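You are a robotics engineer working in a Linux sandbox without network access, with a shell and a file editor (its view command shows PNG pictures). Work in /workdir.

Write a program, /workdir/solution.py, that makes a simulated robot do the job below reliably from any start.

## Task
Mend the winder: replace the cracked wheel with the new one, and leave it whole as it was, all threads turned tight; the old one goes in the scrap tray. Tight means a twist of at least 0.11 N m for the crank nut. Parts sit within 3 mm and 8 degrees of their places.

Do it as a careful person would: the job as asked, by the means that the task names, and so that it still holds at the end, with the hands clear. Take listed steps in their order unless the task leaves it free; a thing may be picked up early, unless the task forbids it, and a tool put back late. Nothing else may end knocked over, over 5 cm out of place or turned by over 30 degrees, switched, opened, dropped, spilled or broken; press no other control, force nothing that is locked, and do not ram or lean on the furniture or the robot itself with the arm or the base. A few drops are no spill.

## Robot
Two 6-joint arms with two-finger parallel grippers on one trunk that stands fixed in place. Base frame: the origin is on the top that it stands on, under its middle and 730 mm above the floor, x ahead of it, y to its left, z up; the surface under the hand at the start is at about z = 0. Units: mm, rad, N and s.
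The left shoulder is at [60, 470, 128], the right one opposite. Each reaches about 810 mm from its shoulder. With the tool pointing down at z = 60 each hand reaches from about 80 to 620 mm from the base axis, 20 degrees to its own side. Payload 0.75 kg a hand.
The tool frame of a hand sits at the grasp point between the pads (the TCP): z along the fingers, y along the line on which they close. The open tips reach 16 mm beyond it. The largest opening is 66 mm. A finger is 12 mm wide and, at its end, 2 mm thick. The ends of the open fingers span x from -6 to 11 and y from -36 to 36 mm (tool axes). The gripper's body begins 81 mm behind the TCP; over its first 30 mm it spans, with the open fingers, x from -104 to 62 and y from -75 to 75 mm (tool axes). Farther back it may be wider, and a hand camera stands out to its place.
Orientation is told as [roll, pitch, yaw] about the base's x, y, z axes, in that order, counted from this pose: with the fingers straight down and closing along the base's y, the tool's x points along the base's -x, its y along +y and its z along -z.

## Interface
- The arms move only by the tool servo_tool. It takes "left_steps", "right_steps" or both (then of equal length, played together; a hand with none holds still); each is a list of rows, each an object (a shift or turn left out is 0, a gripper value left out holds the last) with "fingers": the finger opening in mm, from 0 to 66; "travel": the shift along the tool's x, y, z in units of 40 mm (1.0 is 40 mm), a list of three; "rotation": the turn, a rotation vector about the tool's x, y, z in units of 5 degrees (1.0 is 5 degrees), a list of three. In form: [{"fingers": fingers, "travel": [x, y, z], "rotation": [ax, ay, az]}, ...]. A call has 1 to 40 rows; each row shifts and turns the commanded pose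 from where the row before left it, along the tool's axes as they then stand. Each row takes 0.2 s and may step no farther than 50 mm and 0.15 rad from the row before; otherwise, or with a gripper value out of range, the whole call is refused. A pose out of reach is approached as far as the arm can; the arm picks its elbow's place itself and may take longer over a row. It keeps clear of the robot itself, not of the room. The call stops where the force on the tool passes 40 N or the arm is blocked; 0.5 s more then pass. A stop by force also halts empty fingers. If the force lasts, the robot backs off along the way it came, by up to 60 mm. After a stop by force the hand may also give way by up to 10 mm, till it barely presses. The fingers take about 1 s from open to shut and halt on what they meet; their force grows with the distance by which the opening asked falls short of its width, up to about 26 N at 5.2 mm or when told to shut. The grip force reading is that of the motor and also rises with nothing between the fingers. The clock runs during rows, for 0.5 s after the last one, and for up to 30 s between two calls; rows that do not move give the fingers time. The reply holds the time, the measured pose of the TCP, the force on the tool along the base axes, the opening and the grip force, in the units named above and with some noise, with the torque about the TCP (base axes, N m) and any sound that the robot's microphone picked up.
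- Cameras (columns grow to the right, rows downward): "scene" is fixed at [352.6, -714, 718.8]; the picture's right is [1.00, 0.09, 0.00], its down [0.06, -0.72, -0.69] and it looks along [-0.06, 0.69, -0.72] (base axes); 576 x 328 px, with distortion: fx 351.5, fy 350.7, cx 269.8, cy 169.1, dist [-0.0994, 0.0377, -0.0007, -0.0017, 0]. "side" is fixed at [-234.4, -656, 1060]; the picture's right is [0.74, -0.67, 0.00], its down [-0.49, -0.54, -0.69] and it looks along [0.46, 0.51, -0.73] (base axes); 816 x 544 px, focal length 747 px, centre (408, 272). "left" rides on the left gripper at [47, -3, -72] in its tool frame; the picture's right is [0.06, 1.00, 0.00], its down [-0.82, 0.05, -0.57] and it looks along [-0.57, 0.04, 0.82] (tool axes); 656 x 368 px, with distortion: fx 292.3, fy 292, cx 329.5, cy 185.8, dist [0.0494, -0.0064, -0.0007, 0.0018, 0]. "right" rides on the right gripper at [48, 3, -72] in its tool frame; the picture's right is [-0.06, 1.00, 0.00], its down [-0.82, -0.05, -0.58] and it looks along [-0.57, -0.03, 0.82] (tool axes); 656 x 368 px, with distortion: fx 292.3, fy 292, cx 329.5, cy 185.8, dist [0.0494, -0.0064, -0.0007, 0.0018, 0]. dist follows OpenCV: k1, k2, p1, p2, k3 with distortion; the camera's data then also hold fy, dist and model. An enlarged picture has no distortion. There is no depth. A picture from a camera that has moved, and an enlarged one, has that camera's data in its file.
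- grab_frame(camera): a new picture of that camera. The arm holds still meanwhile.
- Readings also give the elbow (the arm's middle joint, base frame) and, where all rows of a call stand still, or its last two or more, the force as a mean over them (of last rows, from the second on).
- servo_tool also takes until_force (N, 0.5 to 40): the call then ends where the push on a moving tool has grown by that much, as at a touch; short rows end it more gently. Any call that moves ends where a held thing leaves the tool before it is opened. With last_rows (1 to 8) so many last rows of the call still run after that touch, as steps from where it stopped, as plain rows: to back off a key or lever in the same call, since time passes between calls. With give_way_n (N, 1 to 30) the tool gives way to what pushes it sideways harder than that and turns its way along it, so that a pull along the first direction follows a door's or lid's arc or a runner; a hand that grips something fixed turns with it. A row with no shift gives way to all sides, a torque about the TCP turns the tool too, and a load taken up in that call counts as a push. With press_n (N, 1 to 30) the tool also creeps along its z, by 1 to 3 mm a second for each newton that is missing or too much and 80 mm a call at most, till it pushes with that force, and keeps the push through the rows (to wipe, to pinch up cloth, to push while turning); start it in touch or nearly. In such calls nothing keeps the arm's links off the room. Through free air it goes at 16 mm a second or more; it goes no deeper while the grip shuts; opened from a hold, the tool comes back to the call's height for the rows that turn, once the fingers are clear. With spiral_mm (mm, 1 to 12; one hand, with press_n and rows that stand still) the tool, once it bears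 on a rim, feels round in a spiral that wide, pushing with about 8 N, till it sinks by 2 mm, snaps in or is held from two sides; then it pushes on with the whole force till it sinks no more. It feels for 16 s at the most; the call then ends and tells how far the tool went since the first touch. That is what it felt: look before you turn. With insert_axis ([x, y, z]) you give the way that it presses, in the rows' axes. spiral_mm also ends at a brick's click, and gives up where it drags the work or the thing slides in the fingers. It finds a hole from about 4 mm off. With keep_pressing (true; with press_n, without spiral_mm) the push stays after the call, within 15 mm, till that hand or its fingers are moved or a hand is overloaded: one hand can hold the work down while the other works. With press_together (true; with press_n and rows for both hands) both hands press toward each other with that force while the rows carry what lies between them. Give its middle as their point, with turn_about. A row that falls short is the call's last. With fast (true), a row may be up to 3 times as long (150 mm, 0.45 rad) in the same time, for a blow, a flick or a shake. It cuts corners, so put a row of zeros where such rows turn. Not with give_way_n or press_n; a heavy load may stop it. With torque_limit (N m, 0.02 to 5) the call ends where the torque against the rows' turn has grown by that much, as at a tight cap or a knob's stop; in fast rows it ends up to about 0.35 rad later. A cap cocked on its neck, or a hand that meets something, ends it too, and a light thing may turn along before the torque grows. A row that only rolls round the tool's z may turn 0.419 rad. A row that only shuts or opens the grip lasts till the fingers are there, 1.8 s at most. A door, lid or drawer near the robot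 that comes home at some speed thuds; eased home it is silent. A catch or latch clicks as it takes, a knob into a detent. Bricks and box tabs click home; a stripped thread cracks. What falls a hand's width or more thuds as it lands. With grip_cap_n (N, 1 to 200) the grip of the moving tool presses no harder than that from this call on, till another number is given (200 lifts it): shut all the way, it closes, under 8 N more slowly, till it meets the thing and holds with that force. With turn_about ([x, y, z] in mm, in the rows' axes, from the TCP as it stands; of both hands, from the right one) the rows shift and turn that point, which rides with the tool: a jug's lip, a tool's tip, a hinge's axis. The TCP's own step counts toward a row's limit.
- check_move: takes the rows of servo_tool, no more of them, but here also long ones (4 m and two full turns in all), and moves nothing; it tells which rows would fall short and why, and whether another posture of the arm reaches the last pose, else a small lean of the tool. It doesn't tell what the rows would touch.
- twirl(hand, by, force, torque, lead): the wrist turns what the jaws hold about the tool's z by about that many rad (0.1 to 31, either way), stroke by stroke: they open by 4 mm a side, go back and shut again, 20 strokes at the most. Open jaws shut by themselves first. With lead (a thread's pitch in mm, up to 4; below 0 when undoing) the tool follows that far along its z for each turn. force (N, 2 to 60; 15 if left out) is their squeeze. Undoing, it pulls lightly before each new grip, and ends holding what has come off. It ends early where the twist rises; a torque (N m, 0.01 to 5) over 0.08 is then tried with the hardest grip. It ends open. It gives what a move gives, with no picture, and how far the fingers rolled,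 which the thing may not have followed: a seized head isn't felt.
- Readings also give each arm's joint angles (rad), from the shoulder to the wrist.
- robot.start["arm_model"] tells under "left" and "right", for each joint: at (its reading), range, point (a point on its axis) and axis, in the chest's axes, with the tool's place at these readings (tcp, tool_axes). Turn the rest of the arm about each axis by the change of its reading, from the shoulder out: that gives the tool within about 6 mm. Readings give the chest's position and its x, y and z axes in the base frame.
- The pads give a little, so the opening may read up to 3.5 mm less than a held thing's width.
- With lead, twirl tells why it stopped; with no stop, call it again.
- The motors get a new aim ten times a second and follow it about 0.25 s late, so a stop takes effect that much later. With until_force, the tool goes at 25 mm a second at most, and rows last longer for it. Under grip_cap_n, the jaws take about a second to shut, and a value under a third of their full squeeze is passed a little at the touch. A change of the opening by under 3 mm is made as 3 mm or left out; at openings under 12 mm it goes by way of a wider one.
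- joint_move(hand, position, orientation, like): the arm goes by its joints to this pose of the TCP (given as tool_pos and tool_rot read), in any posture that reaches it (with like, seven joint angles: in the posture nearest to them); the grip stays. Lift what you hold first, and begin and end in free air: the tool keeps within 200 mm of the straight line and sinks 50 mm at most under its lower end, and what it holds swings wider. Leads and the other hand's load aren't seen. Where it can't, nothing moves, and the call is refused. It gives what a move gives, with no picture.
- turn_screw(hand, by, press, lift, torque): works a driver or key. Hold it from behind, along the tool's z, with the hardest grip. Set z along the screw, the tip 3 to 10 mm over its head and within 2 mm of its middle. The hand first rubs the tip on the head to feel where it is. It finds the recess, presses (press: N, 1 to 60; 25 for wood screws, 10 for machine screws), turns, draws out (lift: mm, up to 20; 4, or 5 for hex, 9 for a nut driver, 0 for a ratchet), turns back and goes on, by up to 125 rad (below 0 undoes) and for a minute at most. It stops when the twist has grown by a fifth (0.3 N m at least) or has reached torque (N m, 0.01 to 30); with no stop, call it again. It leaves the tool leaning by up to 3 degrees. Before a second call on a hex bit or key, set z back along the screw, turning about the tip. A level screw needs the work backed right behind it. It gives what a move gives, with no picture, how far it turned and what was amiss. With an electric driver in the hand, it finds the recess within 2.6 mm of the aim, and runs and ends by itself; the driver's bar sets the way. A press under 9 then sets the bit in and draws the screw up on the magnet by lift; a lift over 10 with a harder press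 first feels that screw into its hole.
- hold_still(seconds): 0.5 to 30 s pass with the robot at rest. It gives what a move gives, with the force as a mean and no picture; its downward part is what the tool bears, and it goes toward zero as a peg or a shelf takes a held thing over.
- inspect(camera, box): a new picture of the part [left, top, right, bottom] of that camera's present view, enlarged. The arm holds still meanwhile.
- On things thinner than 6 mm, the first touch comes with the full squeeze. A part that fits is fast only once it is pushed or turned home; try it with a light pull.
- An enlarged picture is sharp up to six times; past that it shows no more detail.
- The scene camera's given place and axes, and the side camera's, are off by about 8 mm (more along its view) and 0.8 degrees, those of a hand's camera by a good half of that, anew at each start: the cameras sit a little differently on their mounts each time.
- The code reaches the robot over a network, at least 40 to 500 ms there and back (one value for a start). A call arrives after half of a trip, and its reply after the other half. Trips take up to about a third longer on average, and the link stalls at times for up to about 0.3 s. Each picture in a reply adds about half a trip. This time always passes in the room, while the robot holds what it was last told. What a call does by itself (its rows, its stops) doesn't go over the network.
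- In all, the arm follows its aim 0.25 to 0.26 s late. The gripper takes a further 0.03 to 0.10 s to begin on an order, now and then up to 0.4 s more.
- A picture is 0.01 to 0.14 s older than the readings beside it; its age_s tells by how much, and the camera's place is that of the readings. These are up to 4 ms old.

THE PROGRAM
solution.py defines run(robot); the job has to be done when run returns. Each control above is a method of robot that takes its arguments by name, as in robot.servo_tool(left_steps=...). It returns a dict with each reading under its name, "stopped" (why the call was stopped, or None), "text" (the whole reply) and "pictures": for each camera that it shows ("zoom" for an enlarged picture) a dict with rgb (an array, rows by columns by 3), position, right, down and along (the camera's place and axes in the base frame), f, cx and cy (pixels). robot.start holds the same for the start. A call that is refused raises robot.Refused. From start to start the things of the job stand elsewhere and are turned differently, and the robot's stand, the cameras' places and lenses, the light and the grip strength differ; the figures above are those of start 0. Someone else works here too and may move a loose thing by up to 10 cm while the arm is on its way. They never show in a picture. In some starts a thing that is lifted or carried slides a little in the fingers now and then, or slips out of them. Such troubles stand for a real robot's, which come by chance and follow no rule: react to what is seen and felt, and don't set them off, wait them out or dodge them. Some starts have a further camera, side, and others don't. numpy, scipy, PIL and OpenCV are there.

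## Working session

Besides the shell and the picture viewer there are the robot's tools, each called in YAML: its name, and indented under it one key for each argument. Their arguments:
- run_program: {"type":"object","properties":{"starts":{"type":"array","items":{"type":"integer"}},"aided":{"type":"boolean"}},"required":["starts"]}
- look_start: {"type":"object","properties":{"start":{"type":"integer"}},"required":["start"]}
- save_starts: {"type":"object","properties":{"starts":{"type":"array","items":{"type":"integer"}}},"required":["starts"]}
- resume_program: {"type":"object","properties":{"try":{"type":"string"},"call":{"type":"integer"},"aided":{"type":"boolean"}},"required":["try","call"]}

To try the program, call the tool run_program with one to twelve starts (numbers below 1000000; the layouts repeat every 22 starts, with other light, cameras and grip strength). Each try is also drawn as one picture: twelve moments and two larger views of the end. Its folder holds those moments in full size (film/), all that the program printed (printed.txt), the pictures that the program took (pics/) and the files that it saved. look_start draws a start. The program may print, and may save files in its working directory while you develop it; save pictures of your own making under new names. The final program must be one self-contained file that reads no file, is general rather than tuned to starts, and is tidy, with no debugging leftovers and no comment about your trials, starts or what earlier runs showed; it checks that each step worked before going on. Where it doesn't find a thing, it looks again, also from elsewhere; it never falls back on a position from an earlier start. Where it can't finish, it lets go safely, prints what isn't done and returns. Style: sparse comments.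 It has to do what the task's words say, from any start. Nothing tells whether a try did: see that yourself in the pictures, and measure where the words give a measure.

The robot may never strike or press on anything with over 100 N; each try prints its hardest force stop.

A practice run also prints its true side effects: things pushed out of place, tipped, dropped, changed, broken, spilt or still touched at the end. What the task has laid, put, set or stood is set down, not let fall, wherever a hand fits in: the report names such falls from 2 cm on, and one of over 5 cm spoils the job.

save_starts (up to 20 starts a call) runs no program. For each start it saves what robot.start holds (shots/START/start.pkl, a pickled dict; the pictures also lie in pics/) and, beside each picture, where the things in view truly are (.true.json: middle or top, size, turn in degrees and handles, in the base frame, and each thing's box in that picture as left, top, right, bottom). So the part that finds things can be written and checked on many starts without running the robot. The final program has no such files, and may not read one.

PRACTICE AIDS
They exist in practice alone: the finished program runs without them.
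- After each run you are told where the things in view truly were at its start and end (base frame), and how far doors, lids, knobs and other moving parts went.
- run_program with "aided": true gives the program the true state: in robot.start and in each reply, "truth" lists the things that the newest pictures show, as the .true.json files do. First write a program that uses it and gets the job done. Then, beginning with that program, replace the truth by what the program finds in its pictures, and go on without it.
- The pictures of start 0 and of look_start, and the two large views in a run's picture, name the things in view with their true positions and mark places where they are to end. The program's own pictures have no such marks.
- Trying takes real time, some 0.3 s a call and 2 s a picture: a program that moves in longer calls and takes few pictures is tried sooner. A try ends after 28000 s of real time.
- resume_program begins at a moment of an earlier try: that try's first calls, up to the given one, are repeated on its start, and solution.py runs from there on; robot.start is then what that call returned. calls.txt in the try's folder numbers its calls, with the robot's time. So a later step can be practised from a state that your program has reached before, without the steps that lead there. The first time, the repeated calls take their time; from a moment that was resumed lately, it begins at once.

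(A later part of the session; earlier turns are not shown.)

```bash
cd /workdir && ls && wc -l src/*.py src_v2/*.py && cat build.sh && cat src/a_geo.py src/b_models.py
```

```text
__pycache__
build.sh
dev
pics
runs
sheet.py
shots
solution.py
src
src_v1
src_v2
start0
summ.py
    89 src/a_geo.py
   217 src/b_models.py
   311 src/c_vision.py
   295 src/d_arm.py
   156 src/e_world.py
   363 src/f_work.py
   449 src/g_job.py
    89 src_v2/a_geo.py
   194 src_v2/b_models.py
   278 src_v2/c_vision.py
   295 src_v2/d_arm.py
   110 src_v2/e_world.py
   332 src_v2/f_work.py
   449 src_v2/g_job.py
  3627 total
#!/bin/bash
# build.sh [final | resumed-script]
cd /workdir
if [ "$1" = final ]; then cat src/[a-g]_*.py | grep -v '# dev$' > solution.py
elif [ -n "$1" ]; then cat src/[a-g]_*.py dev/wrap.py dev/state.py $1 > solution.py
else cat src/[a-g]_*.py dev/wrap.py > solution.py; fi
python3 -m py_compile solution.py && wc -l solution.py
"""Replace the cracked wheel of the ball winder.

Every part is located by laying a 3-D model on the edges in a hand camera's picture.
Looks at the winder also calibrate the arms. Units: mm and rad; a pose is a 4 x 4 matrix.
"""
from collections import Counter
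from dataclasses import dataclass

import cv2
import numpy as np
from scipy.optimize import linprog
from scipy.spatial.distance import cdist
from scipy.spatial.transform import Rotation


class Trouble(Exception):
    """A step did not work."""


# ---------------------------------------------------------------- geometry

EYE = np.eye(4)
DOWN = np.diag([-1.0, 1.0, -1.0])
QUARTER = np.pi / 2


def turn(vector):
    return cv2.Rodrigues(np.asarray(vector, float))[0]


def axis_angle(R):
    return Rotation.from_matrix(R).as_rotvec()


def pose(p=(0, 0, 0), R=EYE[:3, :3]):
    T = np.eye(4)
    T[:3, :3], T[:3, 3] = R, p
    return T


def flat(x=0, y=0, z=0, yaw=0):
    return pose((x, y, z), turn([0, 0, yaw]))


def inv(T):
    return pose(-T[:3, :3].T @ T[:3, 3], T[:3, :3].T)


def apply(T, points):
    return np.asarray(points, float) @ T[:3, :3].T + T[:3, 3]


def twist(d):
    return pose(d[:3], turn(d[3:]))


def between(A, B):
    D = inv(A) @ B
    return np.r_[D[:3, 3], axis_angle(D[:3, :3])]


def raised(T, height):
    return flat(z=height) @ T


def heading(T):
    return np.arctan2(T[1, 0] - T[0, 1], T[0, 0] + T[1, 1])


def tilt(T):
    return np.arccos(np.clip(abs(T[2, 2]), 0, 1))


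def wrap(angle, period=2 * np.pi):
    return (angle + period / 2) % period - period / 2


def spread(xy, z, tip, yaw):
    return np.diag(np.square([xy, xy, z, tip, tip, yaw]))


def grid(*lines):
    return np.stack(np.meshgrid(*lines), -1).reshape(-1, len(lines))


def unit(v):
    return v / (np.linalg.norm(v, axis=-1, keepdims=True) + 1e-12)


# ---------------------------------------------------------------- models of the things

# A tone is log(R/G), log(B/G) and the log of the brightness relative to the table.
PALETTE = {
    "table": (0, 0, 0), "board": (-0.4, 0, -0.8), "plate": (0.4, -0.3, -0.7),
    "red": (0.9, -0.08, -0.8), "yellow": (0.14, -0.48, -0.2), "wood": (0.18, -0.33, -0.15),
    "brass": (0.25, -0.95, -0.4), "dark": (0, 0, -1.3), "white": (0, 0, 0.1),
    "drum": (0.04, -0.08, -0.2), "blue": (-0.35, 0.35, -0.8),
}
COLOUR = {name: i for i, name in enumerate(PALETTE)}
TONES = np.array(list(PALETTE.values()), np.float32)
FAR, NEAR = -1, 1
BOARD_TOP, TRAY_FLOOR, HANDLE = 8, 12, 49.5
WHEEL_SEAT, CRANK_SEAT, BOSS_TOP, NUT_SEAT, THREAD_END, STUD_TOP = 30, 58, 68, 69, 75, 80


def ring(radius, count, x=0, y=0):
    angle = (np.arange(count) + 0.5) * 2 * np.pi / count
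    outward = np.c_[np.cos(angle), np.sin(angle)]
    return outward * radius + [x, y], outward


def rectangle(half_width, y0, y1, counts, margin):
    corners = np.array([[-half_width, y0], [half_width, y0], [half_width, y1], [-half_width, y1]], float)
    points, outward = [], []
    for i in range(4):
        a, b = corners[i], corners[(i + 1) % 4]
        t = unit(b - a)
        points.append(np.linspace(a + margin * t, b - margin * t, counts[i % 2]))
        outward.append(np.tile([t[1], -t[0]], (counts[i % 2], 1)))
    return np.vstack(points), np.vstack(outward)


def edge_rows(points, outward, tangent, inside, outside=None, side=0, weight=1.0):
    rows = np.zeros((len(points), 13))
    rows[:, :3], rows[:, 3:6], rows[:, 6:9] = points, outward, tangent
    rows[:, 9:] = COLOUR[inside], COLOUR.get(outside, -1), side, weight
    return rows


class Model:
    """Solids that tell what hides what, and the edges that are sought in pictures."""

    def __init__(self):
        self.solids, self.lines, self.rods = [], [], []

    def box(self, low, high, colour, at=EYE, is_round=False):
        low, high = np.array(low, float), np.array(high, float)
        self.solids.append((at @ pose((low + high) / 2), (high - low) / 2, is_round, COLOUR[colour]))

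    def cylinder(self, radius, z0, z1, colour, at=EYE):
        self.box([-radius, -radius, z0], [radius, radius, z1], colour, at, True)

    def outline(self, shape, z, inside, outside=None, side=0, weight=1.0, at=EYE):
        points, outward = shape
        outward = np.c_[outward, np.zeros(len(points))] @ at[:3, :3].T
        points = apply(at, np.c_[points, np.full(len(points), z)])
        self.lines.append(edge_rows(points, outward, np.cross(at[:3, 2], outward), inside, outside, side, weight))

    def rod(self, r0, r1, z0, z1, colour, count, at=EYE):
        self.rods.append((r0, r1, z0, z1, colour, count, at))

    def corners(self):
        return np.vstack([apply(at, grid([-1, 1], [-1, 1], [-1, 1]) * half) for at, half, _, _ in self.solids])

    def moved(self, T):
        m, R = Model(), T[:3, :3].T
        m.solids = [(T @ at, *rest) for at, *rest in self.solids]
        m.rods = [(*rest, T @ at) for *rest, at in self.rods]
        m.lines = [np.c_[apply(T, r[:, :3]), r[:, 3:6] @ R, r[:, 6:9] @ R, r[:, 9:]] for r in self.lines]
        return m

    def gaps(self, points):
        gaps = []
        for at, half, is_round, _ in self.solids:
            p = np.abs(apply(inv(at), points))
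            if is_round:
                p = np.c_[np.hypot(p[:, 0], p[:, 1]), np.zeros(len(p)), p[:, 2]]
            gaps.append(np.linalg.norm(np.maximum(p - half, 0), axis=1))
        return np.array(gaps)

    def distance(self, points):
        return self.gaps(points).min(0)

    def skin(self, count=260):
        """Points spread evenly over the surface, with their normals and colours."""
        corners = self.corners()
        points = np.random.default_rng(0).uniform(corners.min(0) - 1, corners.max(0) + 1, (20000, 3))
        points = points[abs(self.distance(points) - 0.5) < 0.45][:count]
        normals = unit(np.array([self.distance(points + d) - self.distance(points - d) for d in np.eye(3) / 50]).T)
        return points - normals / 2, normals, np.array([solid[3] for solid in self.solids])[self.gaps(points).argmin(0)]

    def edges(self, eye):
        rows = list(self.lines)
        for r0, r1, z0, z1, colour, count, at in self.rods:
            x, y, z = apply(inv(at), eye)
            cosine = (r0 + (r1 - r0) * (z - z0) / (z1 - z0)) / (np.hypot(x, y) + 1e-9)
            for sign in (1, -1):
                angle = np.arctan2(y, x) + sign * np.arccos(np.clip(cosine, -1, 1))
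                out = np.array([np.cos(angle), np.sin(angle), 0])
                a, b = apply(at, [out * r0 + [0, 0, z0], out * r1 + [0, 0, z1]])
                rows.append(edge_rows(np.linspace(a, b, count), at[:3, :3] @ out, unit(b - a), colour,
                                      weight=float(abs(cosine) < 0.7)))
        return np.vstack(rows)


def board_model():
    """The parts board, and the space that the leaflet behind it may take up."""
    m = Model()
    m.box([-110, -440, 0], [110, 340, 8], "board")
    m.box([0, -300, 0], [3, 215, 330], "white", pose((130, 0, 0), turn([0, 0.63, 0])))
    return m


def winder_model(wheel=None):
    """The origin is on the table under the axle; the spindle stands toward -y."""
    m = Model()
    m.box([-65, -175, 12], [65, 75, 25], "plate")
    plate = rectangle(65, -175, 75, (26, 50), 4)
    m.outline(plate, 25, "plate", side=FAR)
    m.outline(plate, 13.8, "plate", side=NEAR, weight=0.3)
    for x in (-53.1, 53.1):
        for y in (-163, 63.1):
            m.outline(ring(3.85, 12, x, y), 27.2, "white", "plate")
    drum = pose((0, -91.6, 0))
    m.cylinder(36, 26, 44.4, "drum", drum)
    m.cylinder(15, 44, 76, "drum", drum)
    m.outline(ring(36, 60), 44.4, "drum", side=FAR, at=drum)
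    spindle = pose((0, -101.9, 81.2), turn([0.52, 0, 0]))
    m.cylinder(41.8, -3, 1, "red", spindle)
    m.cylinder(19, 0, 89, "red", spindle)
    m.outline(ring(41.8, 60), -1, "red", at=spindle)
    m.rod(20.7, 17.05, 11, 84, "red", 14, spindle)
    m.cylinder(3.5, 26, STUD_TOP, "drum")
    m.cylinder(5, 26, 150, "drum", pose((38, -157, 0)))
    if wheel:
        wheel_model(wheel, m, flat(z=WHEEL_SEAT))
    else:
        m.cylinder(16, 26, WHEEL_SEAT, "white")
        m.outline(ring(16, 48), WHEEL_SEAT, "white", "plate", side=FAR)
        m.outline(ring(16, 48), WHEEL_SEAT, "white", "plate", side=NEAR, weight=0.3)
        m.outline(ring(2.1, 16), STUD_TOP, "white", "plate")
    return m


def wheel_model(colour, m=None, at=EYE):
    m = m or Model()
    m.cylinder(55, 0.5, 10.5, "dark", at)
    m.cylinder(51.1, 0, 12, colour, at)
    m.cylinder(20, 12, 28, colour, at)
    m.box([-9, -9, 28], [9, 9, 38], colour, at)
    m.outline(ring(51.1, 96), 12, colour, "dark", at=at)
    m.outline(ring(55, 64), 10.2, "dark", side=FAR, weight=0.3, at=at)
    if at is EYE:
        m.outline(ring(4.2, 24), 38, colour, colour)
    return m


def crank_model():
    """The origin is under the middle of the square hole; the handle stands toward +y."""
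    m = Model()
    for x0, y0, x1, y1 in ((-16, -17, 16, -9.5), (-16, 9.5, 16, 60), (-16, -10, -9.5, 10), (9.5, -10, 16, 10)):
        m.box([x0, y0, 0], [x1, y1, 10], "wood")
    points, outward = rectangle(9.5, -9.5, 9.5, (10, 10), 1.5)
    for shape in (rectangle(16, -17, 60, (14, 30), 2), (points, -outward)):
        m.outline(shape, 9.7, "wood", side=FAR)
        m.outline(shape, 0.3, "wood", side=NEAR)
    handle = pose((0, HANDLE, 0))
    m.cylinder(8.6, 10, 52, "plate", handle)
    m.rod(8.6, 8.6, 18, 42, "plate", 10, handle)
    return m


def nut_model(top=True, underside=False):
    """The underside has a collar."""
    m = Model()
    m.cylinder(12.3, 3, 14, "brass")
    m.cylinder(8.5, 0, 3, "brass")
    rings = [(12.05, 64, 14), (4, 32, 14)] * top + [(12.05, 48, 3), (8.8, 24, 0), (4, 32, 0)] * underside
    for radius, count, z in rings:
        m.outline(ring(radius, count), z, "brass", "brass")
    if top and underside:
        m.rod(12.8, 12.8, 5, 12, "brass", 6)
    return m


def tray_model():
    m = Model()
    m.box([-79, -79, 0], [79, 79, TRAY_FLOOR - BOARD_TOP], "blue")
    for side in range(4):
        m.box([76, -79, 0], [79, 79, 29], "blue", flat(yaw=side * QUARTER))
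    return m


def finger_model(gap):
    m = Model()
    for sign in (1, -1):
        for a, b, outward, count in (((6.5, 0, 16), (-0.2, 0, 16), (0, -1, 0), 10),
                                     ((8.47, 2.28, 14.2), (13.85, 15.29, -14), (1, 0, 0), 20),
                                     ((-2.32, 0.15, 14.2), (-12.38, 2.89, -14), (0, -1, 0), 20)):
            a, b = (np.add([a, b], [0, gap / 2, 0])) * [1, sign, 1]
            m.lines.append(edge_rows(np.linspace(a, b, count), np.multiply(outward, [1, sign, 1]),
                                     unit(b - a), "dark", "table"))
    return m


FINGER_OUTLINE = np.array([(8.1, 0, 16), (8.1, 1.5, 16), (14.8, 17.6, -19), (15.5, 110, -19),
                           (-40, 110, -60), (-29, 7, -60), (-1.7, 0, 16)])


def hand_points(gap):
    finger = np.array([(-2, 1, 15), (7, 1, 15), (-8, 2, 0), (11, 9, 0), (-14, 3, -19), (15, 18, -19),
                       (-28, 8, -55), (20, 35, -55)]) + [0, gap / 2, 0]
    body = grid(np.linspace(-104, 62, 9), np.linspace(-75, 75, 8), [-81, -111])
    return np.vstack([finger, finger * [1, -1, 1], body, grid([40, 68], [-22, 0, 22], [-62])])
```

```bash
cd /workdir && cat src/c_vision.py src/d_arm.py
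```

```text
# ---------------------------------------------------------------- vision

def tone(rgb):
    level = np.log(rgb + 8)
    return np.stack([level[..., 0] - level[..., 1], level[..., 2] - level[..., 1], level.mean(-1)], -1)


class View:
    def __init__(self, picture):
        self.rgb = cv2.GaussianBlur(picture["rgb"].astype(np.float32), (0, 0), 0.7)
        self.size = np.array(self.rgb.shape[1::-1])
        axes = np.array([picture["right"], picture["down"], picture["along"]]).T
        self.told = pose(picture["position"], Rotation.from_matrix(axes).as_matrix())
        self.focal = np.array([picture["f"], picture.get("fy", picture["f"])])
        self.centre = np.array([picture["cx"], picture["cy"]]) - 0.5
        self.dist = np.array(picture.get("dist", np.zeros(5)), float)
        self.clear = np.ones(self.rgb.shape[:2], np.float32)
        self.tones = tone(cv2.GaussianBlur(self.rgb, (0, 0), 0.8))
        self.tones[..., 2] -= np.percentile(self.tones[..., 2], 92)

    def project(self, points):
        n = points[..., :2] / np.maximum(points[..., 2:], 1e-3)
        if self.dist.any():
            k1, k2, p1, p2 = self.dist[:4]
            x, y = n[..., 0], n[..., 1]
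            r = np.minimum(x * x + y * y, 3)
            gain = 1 + k1 * r + k2 * r * r
            n = np.stack([x * gain + 2 * p1 * x * y + p2 * (r + 2 * x * x),
                          y * gain + p1 * (r + 2 * y * y) + 2 * p2 * x * y], -1)
        return n * self.focal + self.centre

    def rays(self, pixels):
        rays = np.c_[(pixels - self.centre) / self.focal, np.ones(len(pixels))]
        for _ in range(5 if self.dist.any() else 0):
            rays[:, :2] += (pixels - self.project(rays)) / self.focal
        return rays

    def hide(self, corners):
        points = np.vstack([np.linspace(a, b, 8) for a, b in zip(corners, np.roll(corners, -1, 0))])
        cover = np.zeros(self.clear.shape, np.uint8)
        cv2.fillPoly(cover, [np.clip(self.project(points), -9999, 9999).round().astype(np.int32)], 1)
        self.clear *= 1 - cv2.dilate(cover, np.ones((11, 11)))

    def hide_fingers(self, mount, gap):
        for sign in (1, -1):
            self.hide(apply(inv(mount), (FINGER_OUTLINE + [0, gap / 2, 0]) * [1, sign, 1]))

    def from_above(self, at, half_size, step):
        """The tones on the x-y plane of `at` (camera frame), and where that plane is seen."""
        line = np.arange(-round(half_size / step), round(half_size / step) + 1) * step
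        points = apply(at, np.stack([*np.meshgrid(line, line), np.zeros((len(line),) * 2)], -1))
        pixels = np.clip(self.project(points), -99, 9999)
        return sample(self.tones, pixels), sample(self.clear, pixels) * (points[..., 2] > 10), line


def sample(image, pixels):
    pixels = pixels.astype(np.float32)
    return cv2.remap(image, pixels[..., 0], pixels[..., 1], cv2.INTER_LINEAR)


def likeness(tones, colour):
    """How well the hue matches, from 0 to 1."""
    hue = np.array(PALETTE[colour][:2], np.float32)
    size = np.linalg.norm(hue)
    if size < 0.1:
        return np.exp(-np.square(tones[..., :2] / 0.16).sum(-1) / 2)
    along = tones[..., :2] @ hue / size
    across = tones[..., 0] * hue[1] / size - tones[..., 1] * hue[0] / size
    return np.clip(along / size * 3 - 1, 0, 1) * np.exp(-np.square(across / (0.06 + 0.16 * size)) / 2)


def cast(scene, rays):
    """Depth and colour of what each ray meets; a scene is a list of (model, pose in the camera)."""
    depth, colour = np.full(len(rays), np.inf), np.full(len(rays), COLOUR["table"])
    for model, T in scene:
        for at, half, is_round, paint in model.solids:
            M = inv(T @ at)
            eye, d = M[:3, 3], rays @ M[:3, :3].T
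            d[np.abs(d) < 1e-9] = 1e-9
            a, b = (-half - eye) / d, (half - eye) / d
            enter, leave = np.minimum(a, b).max(1), np.maximum(a, b).min(1)
            if is_round:
                A, B = np.square(d[:, :2]).sum(1), d[:, :2] @ eye[:2]
                root = np.sqrt(np.maximum(B * B - A * (eye[:2] @ eye[:2] - half[0] ** 2), 0))
                enter, leave = np.maximum(enter, (-B - root) / A), np.minimum(leave, (root - B) / A)
            hit = (enter < leave) & (enter > 0) & (enter < depth)
            depth[hit], colour[hit] = enter[hit], paint
    return depth, colour


def surface(scene, points):
    """The height of what lies uppermost at each (x, y); here the scene's poses are in the base frame."""
    far = 1e6
    to_eye = inv(pose((0, 0, far), DOWN))
    rays = apply(to_eye, np.c_[points, np.zeros(len(points))]) / far
    return np.maximum(far - cast([(model, to_eye @ T) for model, T in scene], rays)[0], 0)


def visible_edges(view, model, T, others):
    rows = model.edges(inv(T)[:3, 3])
    points, outward = apply(T, rows[:, :3]), rows[:, 3:6] @ T[:3, :3].T
    pixels = view.project(points)
    tangent = unit(view.project(points + 0.1 * rows[:, 6:9] @ T[:3, :3].T) - pixels)
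    normal = tangent[:, ::-1] * [1, -1]
    normal *= np.sign(((view.project(points + 0.1 * outward) - pixels) * normal).sum(1))[:, None]
    keep = (points[:, 2] > 20) & (pixels > 5).all(1) & (pixels < view.size - 6).all(1)
    upward = np.cross(rows[:, 3:6], rows[:, 6:9]) @ T[:3, :3].T
    keep &= (rows[:, 11] * (outward * points).sum(1) * (upward * points).sum(1) >= 0) & (rows[:, 12] > 0)
    pixels = np.clip(pixels, 0, view.size)
    keep &= sample(view.clear, pixels[None])[0] > 0.5
    scene = [(model, T), *others]
    probe = max(3, 1.0 * view.focal[0] / np.median(points[:, 2]))
    inner_depth, _ = cast(scene, view.rays(pixels - probe * normal))
    outer_depth, behind = cast(scene, view.rays(pixels + probe * normal))
    keep &= np.minimum(inner_depth, outer_depth) > points[:, 2] * (1 - 4 * probe / view.focal[0]) - 3
    step = TONES[np.where(rows[:, 10] < 0, behind, rows[:, 10]).astype(int)] - TONES[rows[:, 9].astype(int)]
    contrast = step * [1, 1, 0.12]
    strength = (contrast * step).sum(1)
    shiny = rows[:, 9] == rows[:, 10]
    keep &= shiny | (strength > 0.015)
    return rows[keep], pixels[keep], normal[keep], contrast[keep] / (strength[keep, None] + 1e-9)


def seek_edges(view, pixels, normal, contrast, reach):
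    """How far along each normal the expected step in tone (any step, if none is given) lies."""
    offsets = np.arange(-reach - 3, reach + 3.01, 0.5)
    line = pixels[:, None] + offsets[None, :, None] * normal[:, None]
    sideways = (normal[:, ::-1] * [1, -1])[:, None]
    profile = sum(sample(view.rgb, line + k * sideways) for k in (-1.2, 0, 1.2)) / 3
    tones = tone(profile)
    step = (tones[:, 9:-3] + tones[:, 10:-2] - tones[:, 2:-10] - tones[:, 3:-9]) / 2
    rise = np.where(contrast.any(1, keepdims=True), (step * contrast[:, None]).sum(-1),
                    np.linalg.norm(step * [2.5, 2.5, 2], axis=-1))
    offsets = offsets[6:-6]
    peak = np.zeros(rise.shape, bool)
    peak[:, 1:-1] = (rise[:, 1:-1] >= rise[:, :-2]) & (rise[:, 1:-1] >= rise[:, 2:])
    score = peak * np.minimum(rise, 1) * (1 - 0.5 * (offsets / reach) ** 2)
    i, j = np.arange(len(pixels)), score.argmax(1)
    ramp = profile[i[:, None], j[:, None] + np.arange(13)]
    first = ramp[:, :2].mean(1, keepdims=True)
    change = ramp[:, -2:].mean(1, keepdims=True) - first
    part = np.clip(((ramp - first) * change).sum(-1) / (np.square(change).sum(-1) + 1e-6), 0, 1)
    return offsets[j] + np.clip((0.5 - part).sum(1) / 2, -1.5, 1.5), (score[i, j] > 0) & (rise[i, j] > 0.25)


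@dataclass
class Fit:
    pose: np.ndarray
    cov: np.ndarray
    count: int = 0
    share: float = 0.0


def fit_edges(view, model, expected, cov, others=(), start=None, reach=5):
    """The model's pose in the camera that best suits both its edges and what was expected."""
    T = expected if start is None else start
    reach = max(reach * view.focal[0] / np.linalg.norm(T[:3, 3]), 8)
    prior = np.linalg.inv(cov)
    nudges = [(twist(axis * h), h) for axis, h in zip(np.eye(6), [1e-2] * 3 + [1e-4] * 3)]
    for span in [r for r in (40, 28, 20, 12, 8, 5) if r <= reach] + [3.5, 3]:
        rows, pixels, normal, contrast = visible_edges(view, model, T, others)
        if len(rows) < 12:
            return Fit(expected, cov)
        offset, found = seek_edges(view, pixels, normal, contrast, span)
        goal = pixels + offset[:, None] * normal

        def misses(at):
            return ((goal - view.project(apply(at, rows[:, :3]))) * normal).sum(1)

        for i in range(4):
            miss = misses(T)
            slope = np.stack([(miss - misses(T @ nudge)) / h for nudge, h in nudges], 1)
            scale = max(span / (2 + i), 0.8)
            weight = found * rows[:, 12] / (1 + (miss / scale) ** 2) ** 2 / (1.5 * scale) ** 2
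            information = slope.T @ (slope * weight[:, None]) + prior
            T = T @ twist(np.linalg.solve(information, slope.T @ (weight * miss) - prior @ between(expected, T)))
    good = found & (np.abs(miss) < 1.3 + view.focal[0] / 1500)
    return Fit(T, np.linalg.inv(information), int(good.sum()), float(np.average(good, weights=rows[:, 12])))


def best_fit(view, model, expected, cov, others, reach, starts=()):
    """Fit from the expected pose; unless that is plainly right, from other starts as well."""
    fits = []
    for start in [*starts, expected] + [expected @ flat(*xy) for xy in ring(0.8 * reach, 5)[0]]:
        fits.append(fit_edges(view, model, expected, cov, others, start, reach))
        if fits[-1].share > 0.85:
            break
    return max(fits, key=lambda fit: fit.count * fit.share)


def match_patterns(views, patterns, centre, half_size, yaws, step=2.5, count=3):
    """The best places (x, y, yaw) for flat patterns of tone, seen in (view, camera pose) pairs."""
    scores = 0
    for view, camera in views:
        for height, size, feature, shape in patterns:
            tones, seen, line = view.from_above(inv(camera) @ flat(*centre, height), half_size + size, step)
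            image = (feature(tones) * seen).astype(np.float32)
            n = round(size / step)
            x, y = np.meshgrid(*[np.arange(-n, n + 1) * step] * 2)
            layers = []
            for yaw in yaws:
                kernel = shape(x * np.cos(yaw) + y * np.sin(yaw), y * np.cos(yaw) - x * np.sin(yaw)).astype(np.float32)
                kernel /= np.where(kernel < 0, max(-kernel[kernel < 0].sum(), 1), kernel[kernel > 0].sum())
                layers.append(cv2.filter2D(image, -1, kernel))
            middle, m = len(line) // 2, int(half_size / step)
            scores = scores + np.array(layers)[:, middle - m:middle + m + 1, middle - m:middle + m + 1]
    line = np.arange(-m, m + 1) * step
    places = []
    for _ in range(count):
        k, i, j = np.unravel_index(scores.argmax(), scores.shape)
        places.append((scores[k, i, j], centre[0] + line[j], centre[1] + line[i], yaws[k]))
        scores[:, max(i - 8, 0):i + 9, max(j - 8, 0):j + 9] = -9
    return places


def colour_gains(view, scene):
    """For each pixel and colour: how much better that colour explains it than what is known to stand there."""
    pixels = grid(*[np.arange(1, n, 3) for n in view.size])
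    known = cast(scene, view.rays(pixels))[1].astype(np.uint8).reshape(len(np.unique(pixels[:, 1])), -1)
    known = cv2.resize(known, tuple(view.size), interpolation=cv2.INTER_NEAREST)
    like = [likeness(view.tones, colour) for colour in PALETTE]
    explained = np.max([cv2.dilate(np.uint8(known == i), np.ones((5, 5))) * each for i, each in enumerate(like)], 0)
    return [((each - np.maximum(explained, 0.35)) * view.clear).astype(np.float32) for each in like]


def colour_score(view, gains, skin, poses):
    """How much of the picture a part with this skin would explain in each of the poses (camera frame)."""
    points, normals, colours = skin
    R = poses[:, :3, :3].transpose(0, 2, 1)
    seen = points @ R + poses[:, None, :3, 3]
    facing = np.maximum(-(normals @ R * unit(seen)).sum(-1), 0)
    pixels = np.clip(view.project(seen), -9, 9999)
    return sum((facing[:, colours == c] * sample(gains[c], pixels[:, colours == c])).sum(1)
               for c in np.unique(colours)) / len(points) * 4


def refine(score, T, doubt):
    """The pose near T that scores best, by an ever narrower search."""
    random = np.random.default_rng(0)
    for scale in np.geomspace(1, 0.2, 8):
        steps = np.vstack([np.zeros(6), random.normal(size=(150, 6)) * doubt * scale])
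        poses = T @ np.array([twist(step) for step in steps])
        scores = score(poses)
        T = poses[scores.argmax()]
    return scores.max(), T


def disc(inner, outer, gap=3):
    return lambda x, y: 1.0 * (np.hypot(x, y) < inner) - (abs(np.hypot(x, y) - (inner + gap + outer) / 2)
                                                         < (outer - inner - gap) / 2)


def slab(half_width, y0, y1, border):
    def shape(x, y):
        beyond = np.maximum(abs(x) - half_width, np.maximum(y0 - y, y - y1))
        return 1.0 * (beyond < 0) - ((beyond > 3) & (beyond < border))
    return shape


def rim(inner, outer):
    return lambda x, y: 1.0 * (abs(np.hypot(x, y) - (inner + outer) / 2) < (outer - inner) / 2) - (
        abs(np.hypot(x, y) - inner + 8) < 5)


def hue_of(*colours):
    return lambda tones: np.max([likeness(tones, colour) for colour in colours], 0)


def blueness(tones):
    return likeness(tones, "blue") - np.maximum(hue_of("board", "plate")(tones), brightness(tones)) / 2


def off_board(tones):
    return -likeness(tones, "board")


def darkness(tones):
    return np.clip(-tones[..., 2], 0, 1.5)


def brightness(tones):
    return likeness(tones, "white") * np.clip(1 + tones[..., 2], 0, 1)


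def zoom_box(lens, points, margin=14):
    pixels = lens.project(points)
    low, high = pixels.min(0) - margin, pixels.max(0) + margin
    half = np.maximum((high - low) / 2, [90, 50])
    half = np.minimum(np.maximum(half, half[::-1] * [1.2, 0.56]), lens.size / 2)
    middle = np.clip((low + high) / 2, half, lens.size - half)
    return np.r_[middle - half, middle + half].round()


def boss_yaw(view, wheel):
    """How far the square boss is turned in the wheel's frame (camera pose), and how clear that is."""
    step = 0.15
    tones, seen, line = view.from_above(wheel @ flat(z=37.7), 14, step)
    image = cv2.GaussianBlur(tones[..., 2], (0, 0), 1.2)
    gx, gy = cv2.Scharr(image, -1, 1, 0) * seen, cv2.Scharr(image, -1, 0, 1) * seen
    yaws = np.radians(np.arange(0, 360))
    out = np.c_[np.cos(yaws), np.sin(yaws)]
    sides = []
    for half in np.arange(8, 10.1, 0.25):
        points = half * out[:, None] + np.linspace(-7, 7, 29)[None, :, None] * (out[:, ::-1] * [-1, 1])[:, None]
        pixels = (points - line[0]) / step
        sides.append(np.abs(np.median(sample(gx, pixels) * out[:, :1] + sample(gy, pixels) * out[:, 1:], 1)))
    score = np.sqrt(np.max(sides, 0)).reshape(4, 90).sum(0)
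    score = score + np.roll(score, 1) + np.roll(score, -1)
    return wrap(yaws[score.argmax()], np.pi / 2), score.max() / (np.median(score) + 1e-9)


# ---------------------------------------------------------------- arms

JOINTS = [0, 1, 3, 4, 5, 6]
TOOL_LENGTH = 200
EASY_REACH = 560
TRUNK_SLOPE = 0.27
LEAST_STEP = 0.0012
# Calibration of an arm: joint offsets, sag of the joints, shift of the base, pose of the camera's mount.
CALIBRATION_SPREAD = np.r_[[0.015] * 3, [0.04] * 3, [0.008] * 6, [3.0] * 3, [0.3] * 3, [0.007] * 3]


def tool_pose(position, yaw, lean=(0, 0)):
    """The tool pointing down; `lean` is how far its back end tips toward x and y."""
    return pose(position, turn([-lean[1], lean[0], 0]) @ turn([0, 0, yaw]) @ DOWN)


def on_grid(T):
    """The robot keeps its commanded place to a tenth of a millimetre."""
    return pose(T[:3, 3].round(1), T[:3, :3])


class Arm:
    def __init__(self, robot, name):
        self.robot, self.name = robot, name
        start = robot.start
        model = start["arm_model"][name]
        chest = pose(start["chest position"], np.array(start["chest axes"]).T)
        self.home = np.array(model["at"])[JOINTS]
        self.limits = np.array(model["range"])[JOINTS]
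        self.pivots = apply(chest, np.array(model["point"])[JOINTS])
        self.axes = unit(np.array(model["axis"])[JOINTS] @ chest[:3, :3].T)
        self.home_tool = chest @ pose(model["tcp"], Rotation.from_matrix(np.array(model["tool_axes"]).T).as_matrix())
        self.shoulder = self.pivots[1]
        self.side = np.sign(self.shoulder[1])
        self.calibration = np.zeros(len(CALIBRATION_SPREAD))
        # A joint trails its command by an offset, plus or minus its play.
        self.lag = np.array([[0, -0.016, -0.013, 0, 0, 0], [0.005, 0.0125, 0.0055, 0.0045, 0.005, 0.006]]).T
        self.lag_cov = np.tile(np.diag([0.004, 0.0015]) ** 2, (6, 1, 1))
        self.held, self.grip = None, EYE
        self.read(start)
        self.lens = View(start["pictures"][name])
        self.mount = inv(self.told) @ self.lens.told
        self.lose_command()

    def chain(self, q):
        """The tool's pose as the robot would read it, and its Jacobian."""
        T, axes, pivots = EYE, [], []
        for axis, pivot, angle in zip(self.axes, self.pivots, q - self.home):
            axes.append(T[:3, :3] @ axis)
            pivots.append(apply(T, pivot))
            R = turn(axis * angle)
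            T = T @ pose(pivot - R @ pivot, R)
        T = T @ self.home_tool
        return T, np.vstack([np.cross(axes, T[:3, 3] - np.array(pivots)).T, np.array(axes).T])

    def tool(self, q=None, calibration=None):
        """The tool's true pose."""
        q = self.q if q is None else q
        c = self.calibration if calibration is None else calibration
        return pose(c[12:15]) @ self.chain(q + c[:6] + c[6:12] * self.chain(q)[1][2] / 300)[0]

    def camera_mount(self, calibration=None):
        return twist((self.calibration if calibration is None else calibration)[15:]) @ self.mount

    def camera(self, calibration=None):
        return self.tool(calibration=calibration) @ self.camera_mount(calibration)

    def solve(self, goal, q, forward):
        scale = np.r_[1, 1, 1, 200, 200, 200]
        for _ in range(40):
            T = forward(q)
            error = np.r_[goal[:3, 3] - T[:3, 3], axis_angle(goal[:3, :3] @ T[:3, :3].T)] * scale
            if np.abs(error).max() < 0.02:
                break
            slope = self.chain(q)[1] * scale[:, None]
            step = np.linalg.solve(slope.T @ slope + 4 * np.eye(6), slope.T @ error)
            q = np.clip(q + step * min(1, 0.3 / np.abs(step).max()), *self.limits.T)
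        return q, np.abs(error).max()

    def read(self, reply):
        self.reply = reply
        told = pose(reply[self.name + "_tool_pos"],
                    Rotation.from_euler("xyz", reply[self.name + "_tool_rot"]).as_matrix() @ DOWN)
        self.told = told
        self.q = self.solve(told, np.array(reply[self.name + "_joint angles"])[JOINTS], lambda q: self.chain(q)[0])[0]
        self.gap = reply[self.name + "_finger_gap"]

    def at_ease(self):
        """The command that just holds the arm where it is."""
        return self.chain(self.q + self.lag[:, 0])[0]

    def lose_command(self):
        """After a call that was cut short, the commanded pose can only be guessed."""
        self.command = self.at_ease()
        self.lag_cov[:, 0, 0] += self.lag[:, 1] ** 2
        self.in_step = False

    def regain_command(self):
        if self.in_step:
            return
        self.command = on_grid(self.at_ease())
        angles = Rotation.from_matrix(self.command[:3, :3] @ DOWN).as_euler("xyz")
        self.read(self.robot.joint_move(hand=self.name, position=self.command[:3, 3].tolist(),
                                        orientation=angles.tolist(), like=self.reply[self.name + "_joint angles"]))
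        self.lag[:, 0] = [0, -0.016, -0.013, 0, 0, 0]
        self.lag_cov[:, 0, 0] = 0.004 ** 2
        self.in_step = True

    def servo(self, rows):
        reply = self.robot.servo_tool(**{self.name + "_steps": rows})
        self.read(reply)
        cut_short = bool(reply["stopped"]) or "out of reach" in reply["text"]
        if cut_short:
            self.lose_command()
        if self.held and not self.holds(self.held):
            raise Trouble(f"the {self.held.name} slipped out of the fingers")
        if cut_short:
            raise Trouble(f"the {self.name} arm was stopped: {reply['stopped'] or 'out of reach'}")

    def holds(self, thing):
        return self.gap > thing.width - 8 and "left the tool" not in (self.reply["stopped"] or "")

    def push(self):
        """How hard the hand is being pushed up."""
        return self.reply[self.name + "_force"][2]

    def twist_felt(self):
        """The torque against a clockwise roll, the wrist's friction included."""
        return -np.dot(self.reply[self.name + "_torque"], self.told[:3, 2])

    def row(self, step):
        self.command = on_grid(self.command @ twist(step))
        return {"travel": (step[:3] / 40).tolist(), "rotation": (np.degrees(step[3:]) / 5).tolist()}

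    def rows_to(self, target):
        origin, change = self.command, between(self.command, target)
        count = int(max(np.linalg.norm(change[:3]) / 48, np.linalg.norm(change[3:]) / 0.145)) + 1
        return [self.row(between(self.command, on_grid(origin @ twist(change * (i + 1) / count))))
                for i in range(count)]

    def follow(self, path, learn=True, urge=0):
        """Take the joints along the path, leading each one by its lag."""
        rows, mark, way = [], self.q.copy(), np.zeros(6)
        for q in path:
            moved = np.abs(q - mark) > LEAST_STEP
            way[moved], mark[moved] = np.sign(q - mark)[moved], q[moved]
            rows += self.rows_to(self.chain(q + self.lag[:, 0] + way * (self.lag[:, 1] + urge))[0])
        rows.append({})
        before = self.q
        for i in range(0, len(rows), 40):
            self.servo(rows[i:i + 40])
        self.lag_cov[:, 0, 0] += 0.0007 ** 2 + (0.004 * np.linalg.norm((self.q - before)[:3])) ** 2
        for j in np.nonzero(learn * (way * (self.q - before) > 0.002))[0]:
            h = np.array([1, way[j]])
            gain = self.lag_cov[j] @ h / (h @ self.lag_cov[j] @ h + 0.003 ** 2)
            self.lag[j] += gain * np.clip((path[-1] - self.q + way * urge)[j], -0.015, 0.015)
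            self.lag_cov[j] -= np.outer(gain, h @ self.lag_cov[j])

    def unpack(self, T):
        """Position, yaw and lean, with the yaw in the range that this wrist covers."""
        back = -T[:3, 2]
        lean = unit(back[:2]) * np.arccos(np.clip(back[2], -1, 1))
        yaw = heading(pose(R=turn([lean[1], -lean[0], 0]) @ T[:3, :3] @ DOWN))
        middle = self.bearing(T)
        return np.r_[T[:3, 3], middle + wrap(yaw - middle), lean]

    def bearing(self, T):
        """The tool's yaw at this place when the wrist is not rolled."""
        return np.arctan2(*(T[1::-1, 3] - self.shoulder[1::-1]))

    def way(self, start, goal, pace):
        here, there = self.unpack(start), self.unpack(goal)
        change = there - here
        count = int(max(np.linalg.norm(change[:3]) / pace, np.linalg.norm(change[3:]) / 0.11)) + 1
        return [tool_pose(p[:3], p[3], p[4:]) for p in np.linspace(here, there, count + 1)[1:]]

    def path(self, goals, pace):
        q, path = self.q, []
        for start, goal in zip([self.tool(), *goals], goals):
            for T in self.way(start, goal, pace):
                q, error = self.solve(T, q, self.tool)
                if error > 3:
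                    raise Trouble(f"the {self.name} hand cannot reach {T[:3, 3].round()}")
                path.append(q)
        return path

    def glide(self, *goals, pace=20, learn=True):
        self.regain_command()
        self.follow(self.path(goals, pace), learn)

    def trim(self, error, point):
        """The joint steps that undo a small error; the sticky shoulder stays if the wrist can make up for it."""
        slope = self.chain(self.q)[1]
        slope[:3] += np.cross(slope[3:].T, self.tool()[:3, :3] @ point).T
        scale = np.r_[1, 1, 1, 20, 20, 20]
        step = np.linalg.lstsq(slope * scale[:, None] * [1, 0, 1, 1, 1, 1], error * scale, rcond=1e-9)[0]
        return step if np.linalg.norm((error - slope @ step)[3:]) < 0.018 else np.linalg.solve(slope, error)

    def settle(self, goal, across=0.8, upright=1.5, point=(0, 0, 12)):
        """Move until a point of the tool is within these distances of where the goal puts it."""
        self.regain_command()
        stuck = np.zeros(6)
        for tries_left in range(8, -1, -1):
            here, before = self.tool(), self.q
            error = np.r_[apply(goal, point) - apply(here, point), axis_angle(goal[:3, :3] @ here[:3, :3].T)]
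            aligned = np.linalg.norm(error[3:]) < 0.03
            slack = 0 if tries_left else 3
            if aligned and np.hypot(*error[:2]) < across + slack and abs(error[2]) < upright + slack:
                say('settled in', 8 - tries_left, error[:3].round(1), (error[3:] * 1e3).round())  # dev
                return
            if error[2] < -3 and self.push() > 10 and tries_left < 8:
                raise Trouble(f"the {self.name} hand meets something")
            if not aligned or np.linalg.norm(error[:3]) > 7:
                self.glide(goal, pace=8)
                continue
            step = self.trim(error, point)
            stuck *= stuck * step > 0
            self.follow([before + step], urge=0.003 * np.abs(stuck))
            stuck = (stuck + np.sign(step)) * (np.abs(step) > LEAST_STEP) * (np.abs(self.q - before) < 0.0015)
        raise Trouble(f"the {self.name} hand does not get to its place")

    def eased(self, T):
        """The pose, moved off the trunk and leaned toward the shoulder as far as is needed to reach it."""
        T = flat(x=self.crowding(T)) @ T
        point = self.unpack(T)
        toward = unit(self.shoulder[:2] - point[:2])
        while self.stretch(T) > EASY_REACH + 15 and np.linalg.norm(point[4:]) < 0.9:
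            point[4:] += 0.02 * toward
            T = tool_pose(point[:3], point[3], point[4:])
        return T

    def stretch(self, T):
        return np.linalg.norm(apply(T, [0, 0, -TOOL_LENGTH]) - self.shoulder)

    def crowding(self, T):
        """How far the wrist lies behind the line that keeps the arm off the trunk."""
        x, y, _ = apply(T, [0, 0, -TOOL_LENGTH]) - self.shoulder
        return max(-TRUNK_SLOPE * y * self.side - x, 0)

    def strain(self, T):
        """Zero where the arm takes this pose with ease."""
        return (max(self.stretch(T) - EASY_REACH, 0) + 2 * self.crowding(T)
                + 200 * max(abs(self.unpack(T)[3] - self.bearing(T)) - 2.85, 0))

    def fingers(self, opening):
        """The lead on the joints is taken back first, or the arm would creep on."""
        self.servo(self.rows_to(self.at_ease()) + [{"fingers": float(opening)}, {}])

    def rolled(self):
        """How far the wrist is turned from its middle, anticlockwise as seen from above."""
        return self.q[5] * np.sign(-self.axes[5] @ self.home_tool[:3, 2])

    def roll(self, angle, rise=0.0, opening=None):
        self.regain_command()
        count = int(abs(angle) / 0.41) + 1
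        rises = np.diff(np.linspace(0, rise, count + 1).round(1))
        rows = [self.row(-np.array([0, 0, up, 0, 0, angle / count])) for up in rises]
        self.servo(([{"fingers": opening}] if opening else []) + rows + [{}])

    def picture(self, box=None):
        if box is None:
            reply = self.robot.grab_frame(camera=self.name)
        else:
            reply = self.robot.inspect(camera=self.name, box=[int(v) for v in box])
        if self.name + "_tool_pos" in reply:
            self.read(reply)
        view = View(reply["pictures"][self.name if box is None else "zoom"])
        view.hide_fingers(self.camera_mount(), self.gap)
        return view

    def close_up(self, points):
        return self.picture(zoom_box(self.lens, apply(inv(self.camera()), points)))

    def fit_fingers(self):
        view = self.picture((120, 50, 540, 286))
        view.clear[:] = 1
        expected = inv(view.told) @ self.told
        fits = [fit_edges(view, finger_model(self.gap), expected, spread(6, 6, 0.003, 0.003),
                          start=expected @ flat(x, y), reach=6) for x in (-8, 0, 8) for y in (-6, 0, 6)]
        report('mount', max(fits, key=lambda fit: fit.count))  # dev
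        return max(fits, key=lambda fit: fit.count)

    def find_mount(self):
        """Measure where the camera sits on the hand by the outline of the fingers, against a light ground if need be."""
        fits = [self.fit_fingers()]
        for shift in ((-15, 50 * self.side, 0), (-15, -90 * self.side, 0)):
            if fits[-1].share < 0.75:
                self.glide(self.eased(flat(*shift) @ self.tool()))
                fits.append(self.fit_fingers())
        best = max(fits, key=lambda fit: fit.count)
        if best.share < 0.5:
            raise Trouble(f"the {self.name} camera does not make out its fingers")
        self.mount = inv(best.pose)
```

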